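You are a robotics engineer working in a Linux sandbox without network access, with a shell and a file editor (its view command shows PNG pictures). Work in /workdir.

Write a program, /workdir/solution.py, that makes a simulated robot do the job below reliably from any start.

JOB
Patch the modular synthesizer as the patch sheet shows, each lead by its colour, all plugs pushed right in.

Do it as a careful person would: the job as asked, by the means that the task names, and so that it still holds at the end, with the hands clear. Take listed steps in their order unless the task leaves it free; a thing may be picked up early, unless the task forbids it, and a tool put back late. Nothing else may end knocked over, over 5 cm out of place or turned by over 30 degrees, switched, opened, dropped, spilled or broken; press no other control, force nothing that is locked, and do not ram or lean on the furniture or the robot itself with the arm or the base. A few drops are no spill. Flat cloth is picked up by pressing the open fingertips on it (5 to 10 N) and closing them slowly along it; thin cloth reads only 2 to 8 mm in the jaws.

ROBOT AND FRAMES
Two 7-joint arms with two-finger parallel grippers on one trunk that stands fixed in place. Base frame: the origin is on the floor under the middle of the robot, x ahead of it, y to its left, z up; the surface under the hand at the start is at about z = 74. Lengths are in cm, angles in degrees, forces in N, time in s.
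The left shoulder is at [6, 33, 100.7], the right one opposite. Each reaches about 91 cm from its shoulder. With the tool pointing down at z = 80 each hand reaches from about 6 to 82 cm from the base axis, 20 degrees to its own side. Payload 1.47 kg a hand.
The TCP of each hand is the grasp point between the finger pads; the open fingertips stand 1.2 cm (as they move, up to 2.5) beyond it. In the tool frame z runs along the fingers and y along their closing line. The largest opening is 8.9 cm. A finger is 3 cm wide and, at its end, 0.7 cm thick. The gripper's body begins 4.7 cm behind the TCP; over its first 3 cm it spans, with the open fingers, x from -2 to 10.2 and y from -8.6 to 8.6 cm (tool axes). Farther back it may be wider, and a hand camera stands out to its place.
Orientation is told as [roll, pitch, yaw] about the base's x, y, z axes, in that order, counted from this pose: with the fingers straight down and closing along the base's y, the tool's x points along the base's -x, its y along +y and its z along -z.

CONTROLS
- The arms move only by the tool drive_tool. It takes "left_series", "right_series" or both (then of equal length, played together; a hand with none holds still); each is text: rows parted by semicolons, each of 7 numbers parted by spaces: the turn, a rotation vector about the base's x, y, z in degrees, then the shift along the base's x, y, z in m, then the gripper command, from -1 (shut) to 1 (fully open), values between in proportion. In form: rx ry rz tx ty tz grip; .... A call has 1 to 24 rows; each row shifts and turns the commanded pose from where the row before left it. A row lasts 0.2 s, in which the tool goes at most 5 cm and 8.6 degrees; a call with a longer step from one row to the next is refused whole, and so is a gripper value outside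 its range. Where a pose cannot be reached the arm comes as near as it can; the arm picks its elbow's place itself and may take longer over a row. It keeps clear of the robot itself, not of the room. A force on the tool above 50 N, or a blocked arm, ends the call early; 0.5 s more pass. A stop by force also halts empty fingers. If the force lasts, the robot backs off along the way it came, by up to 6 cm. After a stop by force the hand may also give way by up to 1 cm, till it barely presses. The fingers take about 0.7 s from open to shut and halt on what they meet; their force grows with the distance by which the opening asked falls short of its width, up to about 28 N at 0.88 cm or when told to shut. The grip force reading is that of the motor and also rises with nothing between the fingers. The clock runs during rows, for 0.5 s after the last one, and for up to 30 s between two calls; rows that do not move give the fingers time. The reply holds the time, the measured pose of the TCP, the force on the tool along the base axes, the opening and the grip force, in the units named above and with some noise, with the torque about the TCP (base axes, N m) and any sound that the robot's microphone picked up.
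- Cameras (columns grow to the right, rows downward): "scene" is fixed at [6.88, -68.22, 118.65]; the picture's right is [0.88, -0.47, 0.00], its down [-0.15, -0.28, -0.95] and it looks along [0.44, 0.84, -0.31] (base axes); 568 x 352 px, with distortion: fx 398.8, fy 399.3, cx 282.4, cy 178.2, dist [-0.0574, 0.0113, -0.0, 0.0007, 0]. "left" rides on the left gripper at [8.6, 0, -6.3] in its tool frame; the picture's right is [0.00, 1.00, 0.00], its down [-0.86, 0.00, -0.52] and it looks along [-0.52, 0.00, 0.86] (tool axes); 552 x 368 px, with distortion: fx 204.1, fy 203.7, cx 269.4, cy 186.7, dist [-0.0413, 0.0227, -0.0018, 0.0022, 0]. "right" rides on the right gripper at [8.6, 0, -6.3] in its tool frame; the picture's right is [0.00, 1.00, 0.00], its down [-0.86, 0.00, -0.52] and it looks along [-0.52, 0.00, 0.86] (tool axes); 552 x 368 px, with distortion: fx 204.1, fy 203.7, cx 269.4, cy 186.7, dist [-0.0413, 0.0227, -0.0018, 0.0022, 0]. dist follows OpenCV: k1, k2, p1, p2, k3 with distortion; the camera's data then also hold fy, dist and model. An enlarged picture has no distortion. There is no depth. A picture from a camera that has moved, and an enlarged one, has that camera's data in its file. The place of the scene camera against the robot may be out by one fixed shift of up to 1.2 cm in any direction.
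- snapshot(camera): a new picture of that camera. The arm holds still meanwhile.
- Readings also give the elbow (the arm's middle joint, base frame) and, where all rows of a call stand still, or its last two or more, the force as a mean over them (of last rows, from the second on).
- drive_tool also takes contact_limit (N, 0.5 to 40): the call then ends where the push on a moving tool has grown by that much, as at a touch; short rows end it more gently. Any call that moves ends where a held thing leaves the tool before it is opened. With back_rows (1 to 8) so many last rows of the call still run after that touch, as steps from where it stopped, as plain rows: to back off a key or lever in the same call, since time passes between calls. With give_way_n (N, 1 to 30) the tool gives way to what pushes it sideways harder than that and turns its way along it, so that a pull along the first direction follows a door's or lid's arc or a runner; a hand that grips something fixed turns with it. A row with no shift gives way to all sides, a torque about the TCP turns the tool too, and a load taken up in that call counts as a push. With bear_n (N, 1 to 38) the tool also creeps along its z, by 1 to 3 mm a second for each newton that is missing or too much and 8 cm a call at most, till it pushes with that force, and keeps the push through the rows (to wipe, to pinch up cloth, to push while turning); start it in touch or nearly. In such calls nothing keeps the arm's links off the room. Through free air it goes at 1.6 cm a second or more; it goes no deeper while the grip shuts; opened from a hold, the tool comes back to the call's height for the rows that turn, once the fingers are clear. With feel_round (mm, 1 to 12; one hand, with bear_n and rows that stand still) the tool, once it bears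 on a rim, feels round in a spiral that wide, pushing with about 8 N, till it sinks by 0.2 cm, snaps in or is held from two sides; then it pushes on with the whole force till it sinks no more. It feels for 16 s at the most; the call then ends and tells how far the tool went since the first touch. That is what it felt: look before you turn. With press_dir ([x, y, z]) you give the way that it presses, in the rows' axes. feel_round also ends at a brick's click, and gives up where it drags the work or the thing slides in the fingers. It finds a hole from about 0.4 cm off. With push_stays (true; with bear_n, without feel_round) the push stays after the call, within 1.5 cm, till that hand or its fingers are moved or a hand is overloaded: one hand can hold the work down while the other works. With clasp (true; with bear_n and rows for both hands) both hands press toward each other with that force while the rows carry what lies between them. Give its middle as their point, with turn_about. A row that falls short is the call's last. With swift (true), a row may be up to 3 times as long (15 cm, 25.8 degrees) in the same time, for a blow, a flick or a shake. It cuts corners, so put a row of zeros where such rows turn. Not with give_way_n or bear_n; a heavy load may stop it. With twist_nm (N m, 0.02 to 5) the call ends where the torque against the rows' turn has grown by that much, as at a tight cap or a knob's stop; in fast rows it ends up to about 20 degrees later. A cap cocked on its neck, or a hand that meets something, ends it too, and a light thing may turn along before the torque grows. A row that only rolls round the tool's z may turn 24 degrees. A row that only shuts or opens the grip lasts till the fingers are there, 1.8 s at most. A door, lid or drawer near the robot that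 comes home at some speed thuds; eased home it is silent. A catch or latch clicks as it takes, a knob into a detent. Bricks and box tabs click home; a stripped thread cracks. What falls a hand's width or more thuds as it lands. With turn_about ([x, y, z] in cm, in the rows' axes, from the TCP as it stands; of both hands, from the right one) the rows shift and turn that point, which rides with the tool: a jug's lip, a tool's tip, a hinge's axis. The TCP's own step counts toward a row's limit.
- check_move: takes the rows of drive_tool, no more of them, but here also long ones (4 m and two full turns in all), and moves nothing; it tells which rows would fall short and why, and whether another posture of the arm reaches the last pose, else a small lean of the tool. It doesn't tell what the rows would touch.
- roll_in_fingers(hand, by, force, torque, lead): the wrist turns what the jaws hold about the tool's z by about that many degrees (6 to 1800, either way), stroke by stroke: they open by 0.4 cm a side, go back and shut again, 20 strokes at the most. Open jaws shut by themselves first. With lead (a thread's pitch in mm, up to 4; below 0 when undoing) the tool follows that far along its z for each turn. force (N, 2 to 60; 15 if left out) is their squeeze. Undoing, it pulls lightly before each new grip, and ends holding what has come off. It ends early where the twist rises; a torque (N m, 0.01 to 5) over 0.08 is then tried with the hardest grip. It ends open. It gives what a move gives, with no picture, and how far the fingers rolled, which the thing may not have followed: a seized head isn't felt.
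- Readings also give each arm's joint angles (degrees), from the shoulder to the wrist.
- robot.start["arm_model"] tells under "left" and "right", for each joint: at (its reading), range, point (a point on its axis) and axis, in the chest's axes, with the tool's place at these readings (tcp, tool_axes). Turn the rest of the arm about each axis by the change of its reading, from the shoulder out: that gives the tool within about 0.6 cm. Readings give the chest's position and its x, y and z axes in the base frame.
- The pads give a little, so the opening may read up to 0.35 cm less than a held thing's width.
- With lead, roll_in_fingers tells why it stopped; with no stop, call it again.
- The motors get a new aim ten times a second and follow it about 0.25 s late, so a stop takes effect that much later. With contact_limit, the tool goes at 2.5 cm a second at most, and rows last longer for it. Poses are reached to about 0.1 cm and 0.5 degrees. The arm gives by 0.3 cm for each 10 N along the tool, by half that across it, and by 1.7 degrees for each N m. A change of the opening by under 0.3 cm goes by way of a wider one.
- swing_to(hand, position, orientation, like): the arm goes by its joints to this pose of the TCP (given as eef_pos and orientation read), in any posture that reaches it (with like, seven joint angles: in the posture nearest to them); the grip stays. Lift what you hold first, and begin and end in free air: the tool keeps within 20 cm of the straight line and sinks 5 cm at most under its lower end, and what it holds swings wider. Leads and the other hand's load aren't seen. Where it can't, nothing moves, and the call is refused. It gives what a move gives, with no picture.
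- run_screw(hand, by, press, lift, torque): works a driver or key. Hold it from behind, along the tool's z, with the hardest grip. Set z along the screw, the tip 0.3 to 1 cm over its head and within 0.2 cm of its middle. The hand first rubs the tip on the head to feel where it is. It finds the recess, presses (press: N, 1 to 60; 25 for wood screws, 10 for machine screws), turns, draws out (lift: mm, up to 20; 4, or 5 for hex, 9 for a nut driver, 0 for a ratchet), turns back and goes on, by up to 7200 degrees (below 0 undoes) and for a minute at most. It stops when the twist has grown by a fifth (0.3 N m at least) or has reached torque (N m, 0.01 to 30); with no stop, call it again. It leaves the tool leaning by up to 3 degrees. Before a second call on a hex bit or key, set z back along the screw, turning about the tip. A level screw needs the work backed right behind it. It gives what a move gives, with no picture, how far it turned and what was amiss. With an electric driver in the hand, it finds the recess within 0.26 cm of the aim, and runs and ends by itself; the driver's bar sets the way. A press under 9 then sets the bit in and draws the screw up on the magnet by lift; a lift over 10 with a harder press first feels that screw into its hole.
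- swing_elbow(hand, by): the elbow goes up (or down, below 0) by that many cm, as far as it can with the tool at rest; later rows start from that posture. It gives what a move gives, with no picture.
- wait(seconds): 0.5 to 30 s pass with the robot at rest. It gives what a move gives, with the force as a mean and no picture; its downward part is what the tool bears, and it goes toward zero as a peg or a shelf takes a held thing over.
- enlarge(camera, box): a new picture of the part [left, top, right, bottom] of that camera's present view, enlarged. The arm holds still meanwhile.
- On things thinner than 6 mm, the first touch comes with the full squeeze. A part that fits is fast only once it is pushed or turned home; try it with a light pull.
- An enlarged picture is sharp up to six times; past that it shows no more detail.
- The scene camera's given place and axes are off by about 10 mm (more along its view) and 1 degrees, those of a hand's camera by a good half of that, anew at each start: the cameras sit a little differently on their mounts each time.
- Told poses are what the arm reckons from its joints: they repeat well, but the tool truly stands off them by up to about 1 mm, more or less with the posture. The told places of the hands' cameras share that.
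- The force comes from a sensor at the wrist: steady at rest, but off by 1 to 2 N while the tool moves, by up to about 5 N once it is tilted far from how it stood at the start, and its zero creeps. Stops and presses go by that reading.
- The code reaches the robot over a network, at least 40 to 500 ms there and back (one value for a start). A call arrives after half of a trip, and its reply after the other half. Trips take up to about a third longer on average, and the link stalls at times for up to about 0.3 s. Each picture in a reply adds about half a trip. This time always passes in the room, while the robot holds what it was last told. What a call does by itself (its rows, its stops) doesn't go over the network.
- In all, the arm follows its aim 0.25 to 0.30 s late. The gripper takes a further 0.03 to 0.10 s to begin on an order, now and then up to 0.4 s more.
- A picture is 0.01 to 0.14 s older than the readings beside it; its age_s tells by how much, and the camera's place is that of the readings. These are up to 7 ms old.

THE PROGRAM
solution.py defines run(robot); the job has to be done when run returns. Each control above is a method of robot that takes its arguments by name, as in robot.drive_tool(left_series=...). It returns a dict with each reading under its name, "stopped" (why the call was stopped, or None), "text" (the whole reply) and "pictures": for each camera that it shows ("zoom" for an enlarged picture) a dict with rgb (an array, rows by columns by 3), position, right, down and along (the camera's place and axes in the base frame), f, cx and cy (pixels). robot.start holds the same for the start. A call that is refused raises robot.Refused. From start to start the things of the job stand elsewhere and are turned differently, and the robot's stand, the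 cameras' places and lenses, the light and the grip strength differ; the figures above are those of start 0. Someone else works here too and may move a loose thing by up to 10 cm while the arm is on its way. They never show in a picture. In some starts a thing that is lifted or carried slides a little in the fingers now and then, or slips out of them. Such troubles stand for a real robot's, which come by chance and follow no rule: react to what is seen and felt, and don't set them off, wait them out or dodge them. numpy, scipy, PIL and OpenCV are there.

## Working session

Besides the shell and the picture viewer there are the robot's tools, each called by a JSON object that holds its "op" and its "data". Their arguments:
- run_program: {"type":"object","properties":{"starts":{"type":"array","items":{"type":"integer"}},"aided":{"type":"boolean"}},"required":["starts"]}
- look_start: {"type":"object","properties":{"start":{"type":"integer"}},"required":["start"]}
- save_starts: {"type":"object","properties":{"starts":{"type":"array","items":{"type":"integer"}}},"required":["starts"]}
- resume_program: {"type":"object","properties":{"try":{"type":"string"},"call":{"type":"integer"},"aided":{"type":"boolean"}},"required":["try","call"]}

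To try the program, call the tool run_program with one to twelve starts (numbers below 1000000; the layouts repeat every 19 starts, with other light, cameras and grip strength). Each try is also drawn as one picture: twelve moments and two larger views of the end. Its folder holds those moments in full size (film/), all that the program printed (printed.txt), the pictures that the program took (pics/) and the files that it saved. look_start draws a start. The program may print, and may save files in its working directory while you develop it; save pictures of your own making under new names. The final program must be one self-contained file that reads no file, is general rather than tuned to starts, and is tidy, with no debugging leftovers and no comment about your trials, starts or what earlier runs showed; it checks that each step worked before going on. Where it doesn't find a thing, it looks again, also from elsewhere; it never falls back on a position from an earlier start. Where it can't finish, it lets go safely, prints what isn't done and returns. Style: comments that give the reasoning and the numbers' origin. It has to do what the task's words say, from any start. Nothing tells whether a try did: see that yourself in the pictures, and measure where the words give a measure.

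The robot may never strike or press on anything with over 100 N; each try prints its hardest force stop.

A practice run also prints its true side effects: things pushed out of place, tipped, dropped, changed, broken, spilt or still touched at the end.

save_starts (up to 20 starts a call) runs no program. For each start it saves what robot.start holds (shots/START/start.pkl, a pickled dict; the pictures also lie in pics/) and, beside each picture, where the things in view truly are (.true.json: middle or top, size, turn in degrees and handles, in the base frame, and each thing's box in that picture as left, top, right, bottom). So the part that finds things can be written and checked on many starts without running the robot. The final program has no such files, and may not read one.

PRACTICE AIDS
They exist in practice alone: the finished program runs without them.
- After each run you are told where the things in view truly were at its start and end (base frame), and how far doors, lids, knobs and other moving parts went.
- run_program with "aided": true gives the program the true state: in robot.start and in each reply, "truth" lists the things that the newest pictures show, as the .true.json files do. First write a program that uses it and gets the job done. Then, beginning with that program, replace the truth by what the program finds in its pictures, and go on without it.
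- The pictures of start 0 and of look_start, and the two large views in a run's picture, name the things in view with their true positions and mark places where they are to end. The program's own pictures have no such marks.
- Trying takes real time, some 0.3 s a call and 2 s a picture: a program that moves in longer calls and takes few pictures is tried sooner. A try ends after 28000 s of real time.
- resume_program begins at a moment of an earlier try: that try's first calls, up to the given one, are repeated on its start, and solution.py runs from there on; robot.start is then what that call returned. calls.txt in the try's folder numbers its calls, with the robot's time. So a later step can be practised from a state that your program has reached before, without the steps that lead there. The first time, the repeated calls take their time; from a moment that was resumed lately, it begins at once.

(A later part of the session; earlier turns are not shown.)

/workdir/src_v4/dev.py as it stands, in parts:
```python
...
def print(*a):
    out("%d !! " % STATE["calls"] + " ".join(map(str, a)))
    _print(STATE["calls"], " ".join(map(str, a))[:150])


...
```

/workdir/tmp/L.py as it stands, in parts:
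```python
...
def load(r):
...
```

{"op": "run_program", "data": {"starts": [95,96,98,99,100,101,102,103,107,109], "aided": true}}

```text
start 95: the program ran to its end; ended at 420 s after 272 calls; force stops 0; side effects: none; picture: runs/031_start95/film.png
truly, at the start (base frame, cm): yellow synth lead middle [41.3, 40.5, 74.3]; yellow mini plug middle [48.0, 46.1, 74.5], turned -66.0 degrees; yellow mini plug middle [50.9, 42.5, 74.5], turned -66.0 degrees; red synth lead middle [32.0, 13.6, 74.3]; red mini plug middle [41.1, 17.2, 74.5], turned -81.0 degrees; red mini plug middle [40.6, 12.7, 74.5], turned -81.0 degrees; blue synth lead middle [30.7, 1.6, 74.3]; blue mini plug middle [39.2, 3.2, 74.5], turned -94.0 degrees; blue mini plug middle [40.1, -1.2, 74.5], turned -94.0 degrees; green synth lead middle [42.2, -18.5, 74.3]; green mini plug middle [51.9, -19.5, 74.5], turned -109.0 degrees; green mini plug middle [49.4, -23.3, 74.5], turned -109.0 degrees; amplifier offset knob middle [51.7, -1.0, 85.9], turned to 25.0 degrees (shut -140.0, open 140.0); amplifier gain knob middle [51.8, 3.2, 85.9], turned to -40.0 degrees (shut -140.0, open 140.0); envelope decay knob middle [52.0, 8.6, 85.9], turned to 70.0 degrees (shut -140.0, open 140.0); filter resonance knob middle [52.1, 14.0, 85.9], turned to 25.0 degrees (shut -140.0, open 140.0)
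truly, at the end (base frame, cm): yellow synth lead middle [43.7, 21.4, 79.2]; yellow mini plug middle [49.3, 16.2, 80.6], turned -69.0 degrees; yellow mini plug middle [49.6, 28.2, 80.6], turned -91.0 degrees; red synth lead middle [40.8, 21.0, 81.2]; red mini plug middle [49.5, 22.2, 80.6], turned -85.0 degrees; red mini plug middle [49.4, 19.2, 80.6], turned -107.0 degrees; blue synth lead middle [30.7, 1.6, 74.3]; blue mini plug middle [39.2, 3.2, 74.5], turned -94.0 degrees; blue mini plug middle [40.1, -1.2, 74.5], turned -94.0 degrees; green synth lead middle [42.2, -18.5, 74.3]; green mini plug middle [51.9, -19.5, 74.5], turned -109.0 degrees; green mini plug middle [49.4, -23.3, 74.5], turned -109.0 degrees; amplifier offset knob middle [51.7, -1.0, 85.9], turned to 25.0 degrees (shut -140.0, open 140.0); amplifier gain knob middle [51.8, 3.2, 85.9], turned to -40.0 degrees (shut -140.0, open 140.0); envelope decay knob middle [52.0, 8.6, 85.9], turned to 70.0 degrees (shut -140.0, open 140.0); filter resonance knob middle [52.1, 14.0, 85.9], turned to 25.0 degrees (shut -140.0, open 140.0)
truly, parts that move: amplifier offset knob turns from -140 (shut) to 140 (open) degrees: 25 at the start, 25 to 25 on the way, 25 at the end; amplifier gain knob turns from -140 (shut) to 140 (open) degrees: -40 at the start, -40 to -40 on the way, -40 at the end; envelope decay knob turns from -140 (shut) to 140 (open) degrees: 70 at the start, 70 to 70 on the way, 70 at the end; filter resonance knob turns from -140 (shut) to 140 (open) degrees: 25 at the start, 25 to 25 on the way, 25 at the end; lfo rate knob turns from -140 (shut) to 140 (open) degrees: -40 at the start, -40 to -40 on the way, -40 at the end; oscillator tune knob turns from -140 (shut) to 140 (open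) degrees: 25 at the start, 25 to 25 on the way, 25 at the end; filter frequency knob turns from -140 (shut) to 140 (open) degrees: -40 at the start, -40 to -40 on the way, -40 at the end
215 Setback: the arm fell short.
216 Setback: the arm fell short.
217 Setback: the arm fell short.
218 Setback: the arm fell short.
219 Setback: the arm fell short.
220 Setback: the arm fell short.
221 Setback: the arm fell short.
222 Setback: the arm fell short.
223 Setback: the arm fell short.
224 Setback: the arm fell short.
225 Setback: the arm fell short.
226 Setback: the arm fell short.
227 Setback: the arm fell short.
228 Setback: the arm fell short.
229 Setback: the arm fell short.
230 Setback: the arm fell short.
231 Setback: the arm fell short.
232 Setback: the arm fell short.
233 Setback: the arm fell short.
234 Setback: the arm fell short.
235 Setback: the arm fell short.
236 Setback: the arm fell short.
237 Setback: the arm fell short.
238 Setback: the arm fell short.
239 Setback: the arm fell short.
240 Setback: the arm fell short.
241 Setback: the arm fell short.
242 Setback: the arm fell short.
243 Setback: the arm fell short.
244 Setback: the arm fell short.
245 Setback: the arm fell short.
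246 Setback: the arm fell short.
247 Setback: the arm fell short.
248 Setback: the arm fell short.
249 Setback: the arm fell short.
250 Setback: the arm fell short.
251 Setback: the arm fell short.
252 Setback: the arm fell short.
253 Setback: the arm fell short.
254 Setback: the arm fell short.
255 Setback: the arm fell short.
256 Setback: the arm fell short.
257 Setback: the arm fell short.
258 Setback: the arm fell short.
259 Setback: the arm fell short.
260 Setback: the arm fell short.
261 Setback: the arm fell short.
262 Setback: the arm fell short.
263 Setback: the arm fell short.
264 Setback: the arm fell short.
265 Setback: the arm fell short.
266 Setback: the arm fell short.
267 Setback: the arm fell short.
268 Setback: the arm fell short.
269 Setback: the arm fell short.
270 Setback: the arm fell short.
271 Setback: the arm fell short.
272 Setback: the arm fell short.
272 in: 0 worst 9.00
272 Not done: yellow plug in jack 2, yellow plug in jack 6, red plug in jack 4, red plug in jack 5, blue plug in jack 7, blue plug in jack 10, green plug

start 96: the program ran to its end; ended at 895 s after 542 calls; force stops 0; side effects: none; picture: runs/031_start96/film.png
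truly, at the start (base frame, cm): yellow synth lead middle [40.0, 33.4, 74.4]; yellow mini plug middle [46.2, 39.4, 74.5], turned -62.0 degrees; yellow mini plug middle [49.4, 36.2, 74.5], turned -62.0 degrees; red synth lead middle [37.9, 30.6, 74.3]; red mini plug middle [46.5, 26.0, 74.6], turned -128.0 degrees; red mini plug middle [43.5, 24.1, 74.5], turned -126.0 degrees; blue synth lead middle [33.2, -9.4, 74.3]; blue mini plug middle [41.8, -8.1, 74.5], turned -97.0 degrees; blue mini plug middle [42.4, -12.6, 74.5], turned -97.0 degrees; green synth lead middle [27.1, -17.4, 74.3]; green mini plug middle [36.9, -16.9, 74.5], turned -100.0 degrees; green mini plug middle [35.0, -21.1, 74.5], turned -100.0 degrees; lfo rate knob middle [51.4, 15.6, 85.9], turned to -40.0 degrees (shut -140.0, open 140.0); oscillator tune knob middle [51.8, 9.6, 85.9], turned to 25.0 degrees (shut -140.0, open 140.0); filter frequency knob middle [52.3, 4.2, 85.9], turned to -40.0 degrees (shut -140.0, open 140.0); filter resonance knob middle [52.6, 0.0, 85.9], turned to 25.0 degrees (shut -140.0, open 140.0)
truly, at the end (base frame, cm): yellow synth lead middle [44.6, 7.2, 81.6]; yellow mini plug middle [49.5, 1.9, 80.6], turned -82.0 degrees; yellow mini plug middle [48.6, 13.8, 80.6], turned -85.0 degrees; red synth lead middle [46.1, 7.2, 79.0]; red mini plug middle [49.1, 7.9, 80.6], turned 67.0 degrees; red mini plug middle [49.3, 4.8, 80.6], turned -69.0 degrees; blue synth lead middle [41.8, -5.5, 81.0]; blue mini plug middle [49.8, -1.1, 80.6], turned -85.0 degrees; blue mini plug middle [50.5, -10.1, 80.6], turned -106.0 degrees; green synth lead middle [41.9, -10.6, 81.5]; green mini plug middle [50.2, -7.1, 80.6], turned -85.0 degrees; green mini plug middle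 [50.7, -13.1, 80.6], turned -102.0 degrees; lfo rate knob middle [51.4, 15.6, 85.9], turned to -40.0 degrees (shut -140.0, open 140.0); amplifier offset knob middle [53.8, -15.0, 85.9], turned to 25.0 degrees (shut -140.0, open 140.0); oscillator tune knob middle [51.8, 9.6, 85.9], turned to 25.0 degrees (shut -140.0, open 140.0); microphone clip middle [41.5, -38.0, 76.6], turned -90.0 degrees
truly, parts that move: lfo rate knob turns from -140 (shut) to 140 (open) degrees: -40 at the start, -40 to -40 on the way, -40 at the end; oscillator tune knob turns from -140 (shut) to 140 (open) degrees: 25 at the start, 25 to 25 on the way, 25 at the end; filter frequency knob turns from -140 (shut) to 140 (open) degrees: -40 at the start, -40 to -40 on the way, -40 at the end; filter resonance knob turns from -140 (shut) to 140 (open) degrees: 25 at the start, 25 to 25 on the way, 25 at the end; envelope decay knob turns from -140 (shut) to 140 (open) degrees: 70 at the start, 70 to 70 on the way, 70 at the end; amplifier gain knob turns from -140 (shut) to 140 (open) degrees: -40 at the start, -40 to -40 on the way, -40 at the end; amplifier offset knob turns from -140 (shut) to 140 (open) degrees: 25 at the start, 25 to 25 on the way, 25 at the end
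129 Setback: the lead is caught on something.
542 in: 8 worst 0.14
542 All plugs are right in.

start 98: the program ran to its end; ended at 1181 s after 625 calls; force stops 0; side effects: none; picture: runs/031_start98/film.png
truly, at the start (base frame, cm): yellow synth lead middle [36.0, 19.2, 74.3]; yellow mini plug middle [44.3, 21.8, 74.5], turned -89.0 degrees; yellow mini plug middle [45.6, 17.4, 74.5], turned -89.0 degrees; red synth lead middle [31.3, 5.5, 74.3]; red mini plug middle [39.1, 11.5, 74.5], turned -65.0 degrees; red mini plug middle [39.8, 7.0, 74.5], turned -65.0 degrees; blue synth lead middle [33.9, -23.1, 74.3]; blue mini plug middle [42.0, -19.9, 74.5], turned -83.0 degrees; blue mini plug middle [43.7, -24.1, 74.5], turned -83.0 degrees; green synth lead middle [39.3, -31.2, 74.3]; green mini plug middle [48.8, -29.0, 74.5], turned -89.0 degrees; green mini plug middle [47.6, -33.4, 74.5], turned -89.0 degrees; lfo rate knob middle [54.1, 10.7, 85.9], turned to -40.0 degrees (shut -140.0, open 140.0); oscillator tune knob middle [54.7, 4.8, 85.9], turned to 25.0 degrees (shut -140.0, open 140.0); filter frequency knob middle [55.3, -0.6, 85.9], turned to -40.0 degrees (shut -140.0, open 140.0); filter resonance knob middle [55.7, -4.8, 85.9], turned to 25.0 degrees (shut -140.0, open 140.0)
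truly, at the end (base frame, cm): yellow synth lead middle [46.3, 1.6, 79.4]; yellow mini plug middle [52.6, -3.0, 80.6], turned -77.0 degrees; yellow mini plug middle [51.4, 8.9, 80.6], turned -79.0 degrees; red synth lead middle [44.0, -0.6, 80.7]; red mini plug middle [52.3, 0.0, 80.6], turned -60.0 degrees; red mini plug middle [52.0, 3.0, 80.6], turned -79.0 degrees; blue synth lead middle [46.1, -12.0, 81.7]; blue mini plug middle [52.9, -6.0, 80.6], turned 63.0 degrees; blue mini plug middle [53.8, -14.9, 80.6], turned -79.0 degrees; green synth lead middle [45.9, -15.1, 81.3]; green mini plug middle [54.0, -17.9, 80.6], turned -84.0 degrees; green mini plug middle [53.5, -11.9, 80.6], turned -110.0 degrees; amplifier offset knob middle [57.1, -19.7, 85.9], turned to 25.0 degrees (shut -140.0, open 140.0); amplifier gain knob middle [56.7, -15.5, 85.9], turned to -40.0 degrees (shut -140.0, open 140.0); lfo rate knob middle [54.2, 10.7, 85.9], turned to -40.0 degrees (shut -140.0, open 140.0); envelope decay knob middle [56.2, -10.2, 85.9], turned to 70.0 degrees (shut -140.0, open 140.0)
truly, parts that move: lfo rate knob turns from -140 (shut) to 140 (open) degrees: -40 at the start, -40 to -40 on the way, -40 at the end; oscillator tune knob turns from -140 (shut) to 140 (open) degrees: 25 at the start, 25 to 25 on the way, 25 at the end; filter frequency knob turns from -140 (shut) to 140 (open) degrees: -40 at the start, -40 to -40 on the way, -40 at the end; filter resonance knob turns from -140 (shut) to 140 (open) degrees: 25 at the start, 25 to 25 on the way, 25 at the end; amplifier gain knob turns from -140 (shut) to 140 (open) degrees: -40 at the start, -40 to -40 on the way, -40 at the end; amplifier offset knob turns from -140 (shut) to 140 (open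) degrees: 25 at the start, 25 to 25 on the way, 25 at the end; envelope decay knob turns from -140 (shut) to 140 (open) degrees: 70 at the start, 70 to 70 on the way, 70 at the end
251 Setback: the blue plug does not lie as it seemed.
267 Setback: the arm fell short.
357 Setback: stopped in row 2 (left hand): the arm was blocked (forearm on something outside); the commanded pose is now the measured one.
398 Setback: the lead is caught on something.
625 in: 8 worst 0.14
625 All plugs are right in.

start 99: the program ran to its end; ended at 676 s after 398 calls; force stops 0; side effects: none; picture: runs/031_start99/film.png
truly, at the start (base frame, cm): yellow synth lead middle [47.9, 24.2, 74.3]; yellow mini plug middle [55.6, 28.2, 74.5], turned -78.0 degrees; yellow mini plug middle [57.6, 24.1, 74.5], turned -78.0 degrees; red synth lead middle [44.9, 6.8, 74.3]; red mini plug middle [52.2, 13.4, 74.5], turned -61.0 degrees; red mini plug middle [53.4, 9.0, 74.5], turned -61.0 degrees; blue synth lead middle [45.0, -5.5, 74.3]; blue mini plug middle [53.6, -6.4, 74.5], turned -111.0 degrees; blue mini plug middle [53.2, -10.9, 74.5], turned -111.0 degrees; green synth lead middle [38.6, -18.1, 74.2]; green mini plug middle [48.0, -20.7, 74.5], turned -117.0 degrees; green mini plug middle [45.0, -24.0, 74.5], turned -117.0 degrees; lfo rate knob middle [64.7, 10.9, 85.9], turned to -40.0 degrees (shut -140.0, open 140.0); oscillator tune knob middle [64.6, 4.9, 85.9], turned to 25.0 degrees (shut -140.0, open 140.0); filter frequency knob middle [64.6, -0.5, 85.9], turned to -40.0 degrees (shut -140.0, open 140.0); amplifier gain knob middle [64.4, -15.5, 85.9], turned to -40.0 degrees (shut -140.0, open 140.0)
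truly, at the end (base frame, cm): yellow synth lead middle [47.9, 24.2, 74.3]; yellow mini plug middle [55.6, 28.2, 74.5], turned -78.0 degrees; yellow mini plug middle [57.6, 24.1, 74.5], turned -78.0 degrees; red synth lead middle [44.9, 6.8, 74.3]; red mini plug middle [52.2, 13.4, 74.5], turned -61.0 degrees; red mini plug middle [53.4, 9.0, 74.5], turned -61.0 degrees; blue synth lead middle [57.4, -8.1, 78.7]; blue mini plug middle [61.5, -14.6, 80.6], turned -92.0 degrees; blue mini plug middle [61.6, -5.6, 80.6], turned -106.0 degrees; green synth lead middle [53.0, -14.3, 81.3]; green mini plug middle [61.6, -11.6, 80.6], turned -83.0 degrees; green mini plug middle [61.5, -17.6, 80.6], turned -115.0 degrees; lfo rate knob middle [64.7, 10.9, 85.9], turned to -40.0 degrees (shut -140.0, open 140.0); oscillator tune knob middle [64.6, 4.9, 85.9], turned to 25.0 degrees (shut -140.0, open 140.0); filter frequency knob middle [64.6, -0.5, 85.9], turned to -40.0 degrees (shut -140.0, open 140.0); filter resonance knob middle [64.5, -4.7, 85.9], turned to 25.0 degrees (shut -140.0, open 140.0)
truly, parts that move: lfo rate knob turns from -140 (shut) to 140 (open) degrees: -40 at the start, -40 to -40 on the way, -40 at the end; oscillator tune knob turns from -140 (shut) to 140 (open) degrees: 25 at the start, 25 to 25 on the way, 25 at the end; filter frequency knob turns from -140 (shut) to 140 (open) degrees: -40 at the start, -40 to -40 on the way, -40 at the end; amplifier gain knob turns from -140 (shut) to 140 (open) degrees: -40 at the start, -40 to -40 on the way, -40 at the end; filter resonance knob turns from -140 (shut) to 140 (open) degrees: 25 at the start, 25 to 25 on the way, 25 at the end; envelope decay knob turns from -140 (shut) to 140 (open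) degrees: 70 at the start, 70 to 70 on the way, 70 at the end; amplifier offset knob turns from -140 (shut) to 140 (open) degrees: 25 at the start, 25 to 25 on the way, 25 at the end
4 Setback: the left arm finds no clear way back.
38 Setback: no loose yellow plug is in view.
55 Setback: no loose red plug is in view.
173 Setback: stopped in row 7 (right hand): the held thing left the tool; the commanded pose is now the measured one.
329 Setback: no loose yellow plug is in view.
346 Setback: no loose red plug is in view.
369 Setback: no loose yellow plug is in view.
386 Setback: no loose red plug is in view.
398 in: 4 worst 0.10
398 Not done: yellow plug in jack 2, yellow plug in jack 6, red plug in jack 4, red plug in jack 5.

start 100: the program ran to its end; ended at 1119 s after 665 calls; force stops 0; side effects: none; picture: runs/031_start100/film.png
truly, at the start (base frame, cm): yellow synth lead middle [42.5, 28.6, 74.3]; yellow mini plug middle [51.1, 27.2, 74.5], turned -115.0 degrees; yellow mini plug middle [50.3, 22.7, 74.5], turned -115.0 degrees; red synth lead middle [39.1, 1.2, 74.3]; red mini plug middle [47.9, 5.6, 74.5], turned -76.0 degrees; red mini plug middle [47.8, 1.0, 74.5], turned -76.0 degrees; blue synth lead middle [36.4, -6.8, 74.3]; blue mini plug middle [45.0, -6.3, 74.5], turned -102.0 degrees; blue mini plug middle [45.3, -10.9, 74.5], turned -102.0 degrees; green synth lead middle [42.1, -32.8, 74.3]; green mini plug middle [51.9, -32.9, 74.5], turned -103.0 degrees; green mini plug middle [49.7, -36.9, 74.5], turned -103.0 degrees; amplifier gain knob middle [58.0, -14.3, 85.9], turned to -40.0 degrees (shut -140.0, open 140.0); amplifier offset knob middle [57.9, -18.5, 85.9], turned to 25.0 degrees (shut -140.0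, open 140.0); envelope decay knob middle [58.1, -8.9, 85.9], turned to 70.0 degrees (shut -140.0, open 140.0); filter resonance knob middle [58.3, -3.5, 85.9], turned to 25.0 degrees (shut -140.0, open 140.0)
truly, at the end (base frame, cm): yellow synth lead middle [49.5, 2.8, 81.3]; yellow mini plug middle [55.4, -1.4, 80.6], turned -77.0 degrees; yellow mini plug middle [55.7, 10.6, 80.6], turned -91.0 degrees; red synth lead middle [54.6, 0.7, 86.3]; red mini plug middle [55.5, 1.6, 80.6], turned -8.0 degrees; red mini plug middle [55.5, 4.6, 80.6], turned 97.0 degrees; blue synth lead middle [47.0, -7.9, 80.7]; blue mini plug middle [55.4, -4.4, 80.6], turned -100.0 degrees; blue mini plug middle [55.1, -13.4, 80.6], turned -107.0 degrees; green synth lead middle [47.7, -11.6, 81.0]; green mini plug middle [55.1, -16.4, 80.6], turned -91.0 degrees; green mini plug middle [55.2, -10.4, 80.6], turned -116.0 degrees; amplifier offset knob middle [57.9, -18.5, 85.9], turned to 25.0 degrees (shut -140.0, open 140.0); amplifier gain knob middle [58.0, -14.3, 85.9], turned to -40.0 degrees (shut -140.0, open 140.0); lfo rate knob middle [58.6, 12.1, 85.9], turned to -40.0 degrees (shut -140.0, open 140.0)
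truly, parts that move: amplifier gain knob turns from -140 (shut) to 140 (open) degrees: -40 at the start, -40 to -40 on the way, -40 at the end; amplifier offset knob turns from -140 (shut) to 140 (open) degrees: 25 at the start, 25 to 25 on the way, 25 at the end; envelope decay knob turns from -140 (shut) to 140 (open) degrees: 70 at the start, 70 to 70 on the way, 70 at the end; filter resonance knob turns from -140 (shut) to 140 (open) degrees: 25 at the start, 25 to 25 on the way, 25 at the end; lfo rate knob turns from -140 (shut) to 140 (open) degrees: -40 at the start, -40 to -40 on the way, -40 at the end; oscillator tune knob turns from -140 (shut) to 140 (open) degrees: 25 at the start, 25 to 25 on the way, 25 at the end; filter frequency knob turns from -140 (shut) to 140 (open) degrees: -40 at the start, -40 to -40 on the way, -40 at the end
195 Setback: the fingers missed the red lead.
209 Setback: stopped in row 1 (left hand): the held thing left the tool; the commanded pose is now the measured one.
665 in: 8 worst 0.14
665 All plugs are right in.

start 101: the program ran to its end; ended at 772 s after 477 calls; force stops 0; side effects: none; picture: runs/031_start101/film.png
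truly, at the start (base frame, cm): yellow synth lead middle [44.9, 39.6, 74.3]; yellow mini plug middle [53.2, 37.0, 74.5], turned -123.0 degrees; yellow mini plug middle [51.8, 32.6, 74.5], turned -123.0 degrees; red synth lead middle [36.3, 18.4, 74.3]; red mini plug middle [46.0, 16.8, 74.5], turned -112.0 degrees; red mini plug middle [43.2, 13.2, 74.5], turned -112.0 degrees; blue synth lead middle [35.0, -16.3, 74.3]; blue mini plug middle [43.3, -14.0, 74.5], turned -90.0 degrees; blue mini plug middle [44.5, -18.4, 74.5], turned -90.0 degrees; green synth lead middle [46.6, -25.8, 74.3]; green mini plug middle [56.3, -26.9, 74.5], turned -108.0 degrees; green mini plug middle [53.8, -30.7, 74.5], turned -108.0 degrees; amplifier gain knob middle [55.4, -13.4, 85.9], turned to -40.0 degrees (shut -140.0, open 140.0); amplifier offset knob middle [55.3, -17.6, 85.9], turned to 25.0 degrees (shut -140.0, open 140.0); envelope decay knob middle [55.4, -8.0, 85.9], turned to 70.0 degrees (shut -140.0, open 140.0); filter resonance knob middle [55.5, -2.6, 85.9], turned to 25.0 degrees (shut -140.0, open 140.0)
truly, at the end (base frame, cm): yellow synth lead middle [47.9, 4.8, 78.6]; yellow mini plug middle [52.6, -0.5, 80.6], turned -82.0 degrees; yellow mini plug middle [52.8, 11.5, 80.6], turned -89.0 degrees; red synth lead middle [47.2, 0.5, 79.9]; red mini plug middle [52.7, 5.5, 80.6], turned -91.0 degrees; red mini plug middle [52.7, 2.5, 80.6], turned -139.0 degrees; blue synth lead middle [44.8, -7.1, 79.7]; blue mini plug middle [52.6, -3.5, 80.6], turned -91.0 degrees; blue mini plug middle [52.5, -12.5, 80.6], turned -115.0 degrees; green synth lead middle [46.7, -10.1, 79.4]; green mini plug middle [52.5, -9.5, 80.6], turned -51.0 degrees; green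 mini plug middle [52.4, -15.5, 80.6], turned -91.0 degrees; amplifier offset knob middle [55.3, -17.6, 85.9], turned to 25.0 degrees (shut -140.0, open 140.0); amplifier gain knob middle [55.4, -13.4, 85.9], turned to -40.0 degrees (shut -140.0, open 140.0); lfo rate knob middle [55.7, 13.0, 85.9], turned to -40.0 degrees (shut -140.0, open 140.0); envelope decay knob middle [55.5, -8.0, 85.9], turned to 70.0 degrees (shut -140.0, open 140.0)
truly, parts that move: amplifier gain knob turns from -140 (shut) to 140 (open) degrees: -40 at the start, -40 to -40 on the way, -40 at the end; amplifier offset knob turns from -140 (shut) to 140 (open) degrees: 25 at the start, 25 to 25 on the way, 25 at the end; envelope decay knob turns from -140 (shut) to 140 (open) degrees: 70 at the start, 70 to 70 on the way, 70 at the end; filter resonance knob turns from -140 (shut) to 140 (open) degrees: 25 at the start, 25 to 25 on the way, 25 at the end; lfo rate knob turns from -140 (shut) to 140 (open) degrees: -40 at the start, -40 to -40 on the way, -40 at the end; filter frequency knob turns from -140 (shut) to 140 (open) degrees: -40 at the start, -40 to -40 on the way, -40 at the end; oscillator tune knob turns from -140 (shut) to 140 (open) degrees: 25 at the start, 25 to 25 on the way, 25 at the end
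130 Setback: no posture of the arm is clear.
477 in: 8 worst 0.14
477 All plugs are right in.

start 102: the program ran to its end; ended at 686 s after 421 calls; force stops 0; side effects: none; picture: runs/031_start102/film.png
truly, at the start (base frame, cm): yellow synth lead middle [34.6, 43.9, 74.3]; yellow mini plug middle [43.3, 43.7, 74.5], turned -107.0 degrees; yellow mini plug middle [43.2, 39.2, 74.5], turned -107.0 degrees; red synth lead middle [37.6, 33.0, 74.3]; red mini plug middle [47.2, 30.6, 74.5], turned -116.0 degrees; red mini plug middle [44.2, 27.2, 74.5], turned -116.0 degrees; blue synth lead middle [30.6, 8.8, 74.3]; blue mini plug middle [39.2, 8.3, 74.5], turned -109.0 degrees; blue mini plug middle [38.9, 3.8, 74.5], turned -108.0 degrees; green synth lead middle [46.7, -21.6, 74.3]; green mini plug middle [55.4, -17.2, 74.5], turned -76.0 degrees; green mini plug middle [55.3, -21.8, 74.5], turned -76.0 degrees; amplifier gain knob middle [56.4, -2.4, 85.9], turned to -40.0 degrees (shut -140.0, open 140.0); amplifier offset knob middle [56.1, -6.6, 85.9], turned to 25.0 degrees (shut -140.0, open 140.0); envelope decay knob middle [56.8, 3.0, 85.9], turned to 70.0 degrees (shut -140.0, open 140.0); filter resonance knob middle [57.1, 8.4, 85.9], turned to 25.0 degrees (shut -140.0, open 140.0)
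truly, at the end (base frame, cm): yellow synth lead middle [49.8, 16.1, 78.7]; yellow mini plug middle [54.4, 10.7, 80.6], turned -87.0 degrees; yellow mini plug middle [55.3, 22.6, 80.6], turned -94.0 degrees; red synth lead middle [48.9, 12.0, 80.0]; red mini plug middle [54.8, 16.7, 80.6], turned -94.0 degrees; red mini plug middle [54.6, 13.7, 80.6], turned -127.0 degrees; blue synth lead middle [45.7, 3.6, 80.3]; blue mini plug middle [54.2, 7.7, 80.6], turned -69.0 degrees; blue mini plug middle [53.6, -1.3, 80.6], turned -92.0 degrees; green synth lead middle [46.2, 0.9, 81.3]; green mini plug middle [53.3, -4.3, 80.6], turned -95.0 degrees; green mini plug middle [53.8, 1.7, 80.6], turned -120.0 degrees; lfo rate knob middle [58.3, 23.9, 85.9], turned to -40.0 degrees (shut -140.0, open 140.0); oscillator tune knob middle [57.8, 18.0, 85.9], turned to 25.0 degrees (shut -140.0, open 140.0); microphone clip middle [46.5, -33.0, 76.6], turned -90.0 degrees; lock knob middle [36.5, -40.5, 74.9], turned 90.0 degrees
truly, parts that move: amplifier gain knob turns from -140 (shut) to 140 (open) degrees: -40 at the start, -40 to -40 on the way, -40 at the end; amplifier offset knob turns from -140 (shut) to 140 (open) degrees: 25 at the start, 25 to 25 on the way, 25 at the end; envelope decay knob turns from -140 (shut) to 140 (open) degrees: 70 at the start, 70 to 70 on the way, 70 at the end; filter resonance knob turns from -140 (shut) to 140 (open) degrees: 25 at the start, 25 to 25 on the way, 25 at the end; lfo rate knob turns from -140 (shut) to 140 (open) degrees: -40 at the start, -40 to -40 on the way, -40 at the end; oscillator tune knob turns from -140 (shut) to 140 (open) degrees: 25 at the start, 25 to 25 on the way, 25 at the end; filter frequency knob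 turns from -140 (shut) to 140 (open) degrees: -40 at the start, -40 to -40 on the way, -40 at the end
421 in: 8 worst 0.10
421 All plugs are right in.

start 103: the program ran to its end; ended at 692 s after 456 calls; force stops 0; side effects: none; picture: runs/031_start103/film.png
truly, at the start (base frame, cm): yellow synth lead middle [52.4, 34.4, 74.3]; yellow mini plug middle [60.5, 37.7, 74.5], turned -83.0 degrees; yellow mini plug middle [62.2, 33.5, 74.5], turned -83.0 degrees; red synth lead middle [38.2, 23.6, 74.3]; red mini plug middle [47.3, 19.9, 74.5], turned -124.0 degrees; red mini plug middle [43.8, 17.0, 74.5], turned -124.0 degrees; blue synth lead middle [39.9, -0.5, 74.3]; blue mini plug middle [47.8, 2.9, 74.5], turned -82.0 degrees; blue mini plug middle [49.7, -1.2, 74.5], turned -82.0 degrees; green synth lead middle [45.8, -23.3, 74.3]; green mini plug middle [55.5, -24.8, 74.5], turned -111.0 degrees; green mini plug middle [52.8, -28.5, 74.5], turned -111.0 degrees; amplifier offset knob middle [61.6, -11.3, 85.9], turned to 25.0 degrees (shut -140.0, open 140.0); amplifier gain knob middle [61.4, -7.1, 85.9], turned to -40.0 degrees (shut -140.0, open 140.0); envelope decay knob middle [61.1, -1.7, 85.9], turned to 70.0 degrees (shut -140.0, open 140.0); filter resonance knob middle [60.9, 3.7, 85.9], turned to 25.0 degrees (shut -140.0, open 140.0)
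truly, at the end (base frame, cm): yellow synth lead middle [52.4, 10.5, 78.8]; yellow mini plug middle [57.9, 5.7, 80.6], turned -73.0 degrees; yellow mini plug middle [57.4, 17.7, 80.6], turned -86.0 degrees; red synth lead middle [49.9, 9.1, 80.3]; red mini plug middle [57.8, 8.7, 80.6], turned -73.0 degrees; red mini plug middle [57.7, 11.7, 80.6], turned -88.0 degrees; blue synth lead middle [50.0, -2.2, 80.4]; blue mini plug middle [58.1, 2.7, 80.6], turned -64.0 degrees; blue mini plug middle [58.4, -6.3, 80.6], turned -88.0 degrees; green synth lead middle [50.7, -5.4, 81.4]; green mini plug middle [58.6, -9.3, 80.6], turned -88.0 degrees; green mini plug middle [58.3, -3.3, 80.6], turned -104.0 degrees; lfo rate knob middle [60.2, 19.3, 85.9], turned to -40.0 degrees (shut -140.0, open 140.0)
truly, parts that move: amplifier offset knob turns from -140 (shut) to 140 (open) degrees: 25 at the start, 25 to 25 on the way, 25 at the end; amplifier gain knob turns from -140 (shut) to 140 (open) degrees: -40 at the start, -40 to -40 on the way, -40 at the end; envelope decay knob turns from -140 (shut) to 140 (open) degrees: 70 at the start, 70 to 70 on the way, 70 at the end; filter resonance knob turns from -140 (shut) to 140 (open) degrees: 25 at the start, 25 to 25 on the way, 25 at the end; lfo rate knob turns from -140 (shut) to 140 (open) degrees: -40 at the start, -40 to -40 on the way, -40 at the end; filter frequency knob turns from -140 (shut) to 140 (open) degrees: -40 at the start, -40 to -40 on the way, -40 at the end; oscillator tune knob turns from -140 (shut) to 140 (open) degrees: 25 at the start, 25 to 25 on the way, 25 at the end
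456 in: 8 worst 0.14
456 All plugs are right in.

start 107: the program ran to its end; ended at 780 s after 463 calls; force stops 0; side effects: none; picture: runs/031_start107/film.png
truly, at the start (base frame, cm): yellow synth lead middle [37.4, 33.4, 74.3]; yellow mini plug middle [45.9, 31.7, 74.5], turned -117.0 degrees; yellow mini plug middle [45.0, 27.3, 74.5], turned -117.0 degrees; red synth lead middle [41.1, 13.1, 74.3]; red mini plug middle [48.0, 20.1, 74.5], turned -57.0 degrees; red mini plug middle [49.4, 15.7, 74.5], turned -57.0 degrees; blue synth lead middle [37.6, -1.7, 74.3]; blue mini plug middle [44.9, 3.0, 74.5], turned -73.0 degrees; blue mini plug middle [47.3, -0.9, 74.5], turned -73.0 degrees; green synth lead middle [48.8, -24.1, 74.3]; green mini plug middle [57.7, -20.0, 74.5], turned -77.0 degrees; green mini plug middle [57.5, -24.6, 74.5], turned -77.0 degrees; oscillator tune knob middle [63.0, 17.2, 85.9], turned to 25.0 degrees (shut -140.0, open 140.0); lfo rate knob middle [63.8, 23.2, 85.9], turned to -40.0 degrees (shut -140.0, open 140.0); filter frequency knob middle [62.4, 11.9, 85.9], turned to -40.0 degrees (shut -140.0, open 140.0); amplifier offset knob middle [60.0, -7.2, 85.9], turned to 25.0 degrees (shut -140.0, open 140.0)
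truly, at the end (base frame, cm): yellow synth lead middle [54.4, 15.6, 79.0]; yellow mini plug middle [59.2, 10.1, 80.6], turned -77.0 degrees; yellow mini plug middle [60.7, 22.0, 80.6], turned -97.0 degrees; red synth lead middle [51.4, 14.6, 80.8]; red mini plug middle [60.0, 16.1, 80.6], turned -80.0 degrees; red mini plug middle [59.6, 13.1, 80.6], turned -98.0 degrees; blue synth lead middle [50.4, 4.4, 80.2]; blue mini plug middle [58.9, 7.1, 80.6], turned -98.0 degrees; blue mini plug middle [57.8, -1.8, 80.6], turned -113.0 degrees; green synth lead middle [52.1, 1.0, 79.5]; green mini plug middle [58.2, 1.2, 80.6], turned -13.0 degrees; green mini plug middle [57.4, -4.8, 80.6], turned -98.0 degrees
truly, parts that move: oscillator tune knob turns from -140 (shut) to 140 (open) degrees: 25 at the start, 25 to 25 on the way, 25 at the end; lfo rate knob turns from -140 (shut) to 140 (open) degrees: -40 at the start, -40 to -40 on the way, -40 at the end; filter frequency knob turns from -140 (shut) to 140 (open) degrees: -40 at the start, -40 to -40 on the way, -40 at the end; amplifier offset knob turns from -140 (shut) to 140 (open) degrees: 25 at the start, 25 to 25 on the way, 25 at the end; amplifier gain knob turns from -140 (shut) to 140 (open) degrees: -40 at the start, -40 to -40 on the way, -40 at the end; envelope decay knob turns from -140 (shut) to 140 (open) degrees: 70 at the start, 70 to 70 on the way, 70 at the end; filter resonance knob turns from -140 (shut) to 140 (open) degrees: 25 at the start, 25 to 25 on the way, 25 at the end
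357 Setback: the green plug does not lie as it seemed.
463 in: 8 worst 0.14
463 All plugs are right in.

start 109: the program ran to its end; ended at 698 s after 463 calls; force stops 0; side effects: none; picture: runs/031_start109/film.png
truly, at the start (base frame, cm): yellow synth lead middle [35.5, 13.4, 74.3]; yellow mini plug middle [40.9, 20.2, 74.5], turned -54.0 degrees; yellow mini plug middle [44.5, 17.3, 74.5], turned -54.0 degrees; red synth lead middle [31.5, 0.8, 74.3]; red mini plug middle [41.3, 1.4, 74.5], turned -99.0 degrees; red mini plug middle [39.4, -2.8, 74.5], turned -99.0 degrees; blue synth lead middle [35.7, -19.8, 74.3]; blue mini plug middle [42.5, -14.4, 74.5], turned -66.0 degrees; blue mini plug middle [45.4, -18.0, 74.5], turned -66.0 degrees; green synth lead middle [31.4, -22.9, 74.4]; green mini plug middle [40.7, -24.0, 74.6], turned -109.0 degrees; green mini plug middle [39.2, -27.0, 74.5], turned -106.0 degrees; oscillator tune knob middle [58.0, 7.3, 85.9], turned to 25.0 degrees (shut -140.0, open 140.0); lfo rate knob middle [58.8, 13.2, 85.9], turned to -40.0 degrees (shut -140.0, open 140.0); filter frequency knob middle [57.3, 1.9, 85.9], turned to -40.0 degrees (shut -140.0, open 140.0); filter resonance knob middle [56.8, -2.2, 85.9], turned to 25.0 degrees (shut -140.0, open 140.0)
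truly, at the end (base frame, cm): yellow synth lead middle [46.8, 7.0, 80.7]; yellow mini plug middle [55.7, 12.1, 80.6], turned -80.0 degrees; yellow mini plug middle [54.1, 0.2, 80.6], turned -97.0 degrees; red synth lead middle [46.2, 6.2, 81.6]; red mini plug middle [54.9, 6.2, 80.6], turned -97.0 degrees; red mini plug middle [54.5, 3.2, 80.6], turned -122.0 degrees; blue synth lead middle [48.3, -4.6, 81.5]; blue mini plug middle [53.8, -2.7, 80.6], turned -101.0 degrees; blue mini plug middle [52.6, -11.7, 80.6], turned -97.0 degrees; green synth lead middle [45.1, -9.4, 81.9]; green mini plug middle [52.2, -14.6, 80.6], turned -99.0 degrees; green mini plug middle [53.0, -8.7, 80.6], turned -122.0 degrees; amplifier offset knob middle [54.8, -17.1, 85.9], turned to 25.0 degrees (shut -140.0, open 140.0); amplifier gain knob middle [55.4, -12.9, 85.9], turned to -40.0 degrees (shut -140.0, open 140.0); lfo rate knob middle [58.8, 13.2, 85.9], turned to -40.0 degrees (shut -140.0, open 140.0); envelope decay knob middle [56.1, -7.6, 85.9], turned to 70.0 degrees (shut -140.0, open 140.0)
truly, parts that move: oscillator tune knob turns from -140 (shut) to 140 (open) degrees: 25 at the start, 25 to 25 on the way, 25 at the end; lfo rate knob turns from -140 (shut) to 140 (open) degrees: -40 at the start, -40 to -40 on the way, -40 at the end; filter frequency knob turns from -140 (shut) to 140 (open) degrees: -40 at the start, -40 to -40 on the way, -40 at the end; filter resonance knob turns from -140 (shut) to 140 (open) degrees: 25 at the start, 25 to 25 on the way, 25 at the end; amplifier offset knob turns from -140 (shut) to 140 (open) degrees: 25 at the start, 25 to 25 on the way, 25 at the end; amplifier gain knob turns from -140 (shut) to 140 (open) degrees: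 -40 at the start, -40 to -40 on the way, -40 at the end; envelope decay knob turns from -140 (shut) to 140 (open) degrees: 70 at the start, 70 to 70 on the way, 70 at the end
463 in: 8 worst 0.10
463 All plugs are right in.
```

```bash
cd /workdir && cat tmp/lg.sh && W=220 bash tmp/lg.sh runs/031_start95 195 216; python3 - <<'E'
import pickle,numpy as np
C=pickle.load(open('/workdir/runs/031_start95/calls.pkl','rb'))
for n,name,kw,r in C:
    if 205<=n<=217:
        print(n,name,{k:(v if not isinstance(v,str) else v[:80]+'..%d rows'%(v.count(';')+1)) for k,v in kw.items()})
        print('    L',r['left_eef_pos'],r['left_orientation'],r['left_joint angles'])
        print('    R',r['right_eef_pos'],r['right_orientation'],r['right_joint angles'])
        print('    ',[l for l in r['text'].split('\n') if not l.startswith(('left_','right_','clock','chest'))])
E
```

```text
#!/bin/bash
# lg.sh run_start from to
awk -v a=${2:-0} -v b=${3:-99999} '$1+0>=a && $1+0<=b' /workdir/runs/$1/log.txt | grep -v -E "${4:- travel | swung |stand-off|heard: snap}" | sed -E 's/ (views?|colour|seated|q|rough|expected)=(\[[^]]*\]|\{[^}]*\}|\([^)]*\)|[a-z0-9_]*)//g; s/ +/ /g; s/trace=([^ ]+ )*(([^ ]+ ){5})snapped/trace=..\2snapped/' | cut -c1-${W:-230}
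205 drive_tool {'left_series': '0.000000 0.000000 0.000000 0.002283 -0.000067 -0.001017 -1.000000..1 rows'}
    L [48.47, 19.23, 83.25] [-0.1, -1.3, -1.3] [-84.7, -36.6, 99.2, 130.2, 47.4, 52.5, 162.9]
    R [29.04, -28.16, 115.16] [0.4, 0.3, -61.4] [-7.9, -44.4, 9.9, 122.1, 7.5, 101.7, -117.8]
     ["left joints allow a turn about the tool's z of: [360.0, -20.0]"]
206 drive_tool {'left_series': '0.000000 0.000000 0.000000 0.002351 -0.000019 -0.000866 -1.000000..1 rows'}
    L [48.51, 19.24, 83.21] [-0.2, -0.9, -1.4] [-85.3, -36.6, 99.6, 129.8, 47.3, 53.0, 162.8]
    R [29.02, -28.17, 115.17] [0.4, 0.3, -61.4] [-7.9, -44.4, 9.9, 122.1, 7.5, 101.7, -117.8]
     ["left joints allow a turn about the tool's z of: [360.0, -20.0]"]
207 drive_tool {'left_series': '0.000000 0.000000 0.000000 0.002397 -0.000210 -0.000751 -1.000000..1 rows'}
    L [48.54, 19.21, 83.13] [-0.1, -0.5, -1.4] [-86.0, -36.8, 100.1, 129.4, 47.2, 53.5, 162.8]
    R [29.01, -28.19, 115.16] [0.4, 0.3, -61.4] [-7.9, -44.4, 9.9, 122.1, 7.5, 101.7, -117.8]
     ["left joints allow a turn about the tool's z of: [360.0, -20.0]"]
208 drive_tool {'left_series': '0.000000 0.000000 0.000000 -0.005495 0.000162 0.002448 -1.000000..1 rows'}
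    L [48.53, 19.21, 83.14] [-0.1, -1.3, -1.3] [-85.0, -36.7, 99.5, 130.1, 47.6, 52.5, 162.7]
    R [29.06, -28.18, 115.15] [0.4, 0.3, -61.4] [-7.9, -44.4, 9.9, 122.1, 7.5, 101.7, -117.8]
     ["left joints allow a turn about the tool's z of: [360.0, -20.0]"]
209 drive_tool {'left_series': '0.000000 0.000000 0.000000 0.000000 0.000000 0.000000 -0.572553..1 rows'}
    L [48.7, 19.25, 83.27] [-0.1, -1.3, -1.3] [-85.2, -36.7, 99.5, 129.8, 47.5, 52.7, 162.7]
    R [29.06, -28.18, 115.15] [0.4, 0.3, -61.4] [-7.9, -44.4, 9.9, 122.1, 7.5, 101.7, -117.8]
     ["left joints allow a turn about the tool's z of: [360.0, -20.0]"]
210 drive_tool {'left_series': '0.000000 0.000000 0.000000 -0.000453 0.000045 0.019995 -0.572553;0.000000 0.0000..8 rows', 'contact_limit': 5.0}
    L [48.57, 19.25, 98.14] [-0.2, -1.3, -1.3] [-71.7, -37.3, 74.4, 118.8, 37.4, 74.8, 167.3]
    R [29.07, -28.16, 115.14] [0.4, 0.3, -61.4] [-7.8, -44.4, 9.9, 122.1, 7.5, 101.7, -117.8]
     ["left joints allow a turn about the tool's z of: [360.0, -20.0]"]
211 drive_tool {'left_series': '0.000000 0.000000 0.000000 0.000000 0.000000 0.000600 -0.482565;0.517884 2.50930..8 rows'}
    L [43.41, -2.31, 96.17] [0.1, 13.8, -20.7] [-85.1, -47.6, 99.3, 87.8, 45.1, 98.4, 172.2]
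    R [29.06, -28.18, 115.14] [0.4, 0.3, -61.4] [-7.8, -44.5, 9.9, 122.1, 7.5, 101.7, -117.8]
     ["left joints allow a turn about the tool's z of: [360.0, -10.0]"]
212 snapshot {'camera': 'left..1 rows'}awk: fatal: cannot open file `/workdir/runs/runs/031_start95/log.txt' for reading: No such file or directory
Traceback (most recent call last):
  File "<stdin>", line 6, in <module>
KeyError: 'left_eef_pos'
```

```bash
cd /workdir && W=220 bash tmp/lg.sh runs/031_start99 0 60; python3 - <<'E'
import pickle,numpy as np
C=pickle.load(open('/workdir/runs/031_start99/calls.pkl','rb'))
s=pickle.load(open('/workdir/runs/031_start99/start.pkl','rb'))
print(s['left_eef_pos'],s['left_joint angles'],s['left_elbow'])
for n,name,kw,r in C:
    if n<=8:
        print(n,name,{k:(v if not isinstance(v,str) else v[:80]+'..%d rows'%(v.count(';')+1)) for k,v in kw.items()})
        print('    L',r['left_eef_pos'],r['left_orientation'],r['left_joint angles'],r['left_elbow'])
        print('    R',r['right_eef_pos'],r['right_orientation'],r['right_joint angles'])
E
```

```text
[37.02, 12.72, 113.17] [48.0, -19.8, -11.6, 109.3, -3.9, 90.2, -142.9] [3.4, 37.51, 130.0]
1 snapshot {'camera': 'left..1 rows'}awk: fatal: cannot open file `/workdir/runs/runs/031_start99/log.txt' for reading: No such file or directory
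Traceback (most recent call last):
  File "<stdin>", line 8, in <module>
KeyError: 'left_eef_pos'
```

```bash
cd /workdir && cat > tmp/cl.py <<'E'
import pickle,sys,numpy as np
run,a,b=sys.argv[1],int(sys.argv[2]),int(sys.argv[3]); sides=sys.argv[4:] or ['left','right']
C=pickle.load(open('/workdir/runs/%s/calls.pkl'%run,'rb'))
for n,name,kw,r in C:
    if a<=n<=b and 'left_eef_pos' in r:
        d={}
        for k,v in kw.items():
            if k.endswith('series'):
                rows=np.array([[float(x) for x in row.split()] for row in v.split(';')])
                d[k[0]]='%d rows turn %s shift %s grip %.2f'%(len(rows),rows[:,:3].sum(0).round(),(100*rows[:,3:6].sum(0)).round(1),rows[-1,6])
            else: d[k]=np.round(v,1).tolist() if isinstance(v,list) else v
        print(n,name,d)
        for s in sides: print('    ',s[0].upper(),r[s+'_eef_pos'],r[s+'_orientation'],r[s+'_joint angles'],r[s+'_elbow'],r[s+'_wrist_force'])
        t=[l for l in r['text'].split('\n') if not l.startswith(('left_','right_','clock','chest')) and 'allow a turn' not in l]
        if t: print('    ',t)
E
W=200 bash tmp/lg.sh 031_start95 205 216; python3 tmp/cl.py 031_start95 210 217 left
```

```text
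208 t342 press trace=1.02:0,0,0 1.01:-0,1,7 1.05:1,2,13 1.09:0,3,18 snapped=True rest=[ 0.76 -2.16 1.42]
215 !! Setback: the arm fell short.
216 !! Setback: the arm fell short.
210 drive_tool {'l': '8 rows turn [0. 0. 0.] shift [-0.1  0.  14.9] grip -0.57', 'contact_limit': 5.0}
     L [48.57, 19.25, 98.14] [-0.2, -1.3, -1.3] [-71.7, -37.3, 74.4, 118.8, 37.4, 74.8, 167.3] [5.6, 15.61, 124.92] [0.5, -0.3, 0.1]
211 drive_tool {'l': '8 rows turn [  3.  15. -19.] shift [ -5.1 -21.5  -2. ] grip -0.48'}
     L [43.41, -2.31, 96.17] [0.1, 13.8, -20.7] [-85.1, -47.6, 99.3, 87.8, 45.1, 98.4, 172.2] [9.3, 10.38, 119.79] [1.0, -0.2, 0.3]
213 drive_tool {'l': '4 rows turn [ -8. -20.   0.] shift [-4.4 12.4  0.2] grip -0.48'}
     L [38.94, 10.06, 96.34] [-0.4, -8.3, -20.7] [-42.0, -51.1, 62.9, 134.9, 48.6, 71.4, 156.2] [-6.7, 15.3, 121.0] [0.7, -0.7, 0.3]
215 drive_tool {'l': '5 rows turn [0. 0. 0.] shift [ -7.  -18.7   0. ] grip -0.48'}
     L [32.97, -6.0, 96.35] [0.2, -7.6, -20.4] [-42.5, -59.5, 74.6, 118.0, 56.6, 80.3, 175.4] [-8.7, 12.68, 116.79] [0.6, -0.4, -0.1]
     ["left hand out of reach, approached as far as the arm can: row 5 (row 5: the arm would meet the robot's body; short by 2.9 cm and 0.0 degrees)"]
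216 drive_tool {'l': '5 rows turn [ 7. 20. -0.] shift [10.5  3.7 -0.2] grip -0.48'}
     L [33.02, -5.98, 96.58] [0.2, -7.6, -20.4] [-42.5, -59.4, 74.4, 117.9, 56.4, 80.4, 175.5] [-8.61, 12.71, 116.81] [0.4, -0.4, 0.2]
     ["left hand out of reach, approached as far as the arm can: row 1 (row 1: the arm would meet the robot's body; short by 1.6 cm and 0.0 degrees)"]
217 drive_tool {'l': '5 rows turn [ 7. 20. -0.] shift [10.4  3.7 -0.4] grip -0.48'}
     L [33.01, -5.97, 96.56] [0.2, -7.6, -20.4] [-42.5, -59.4, 74.4, 117.9, 56.4, 80.4, 175.5] [-8.61, 12.71, 116.81] [0.5, -0.3, 0.1]
     ["left hand out of reach, approached as far as the arm can: row 1 (row 1: the arm would meet the robot's body; short by 1.6 cm and 0.0 degrees)"]
```

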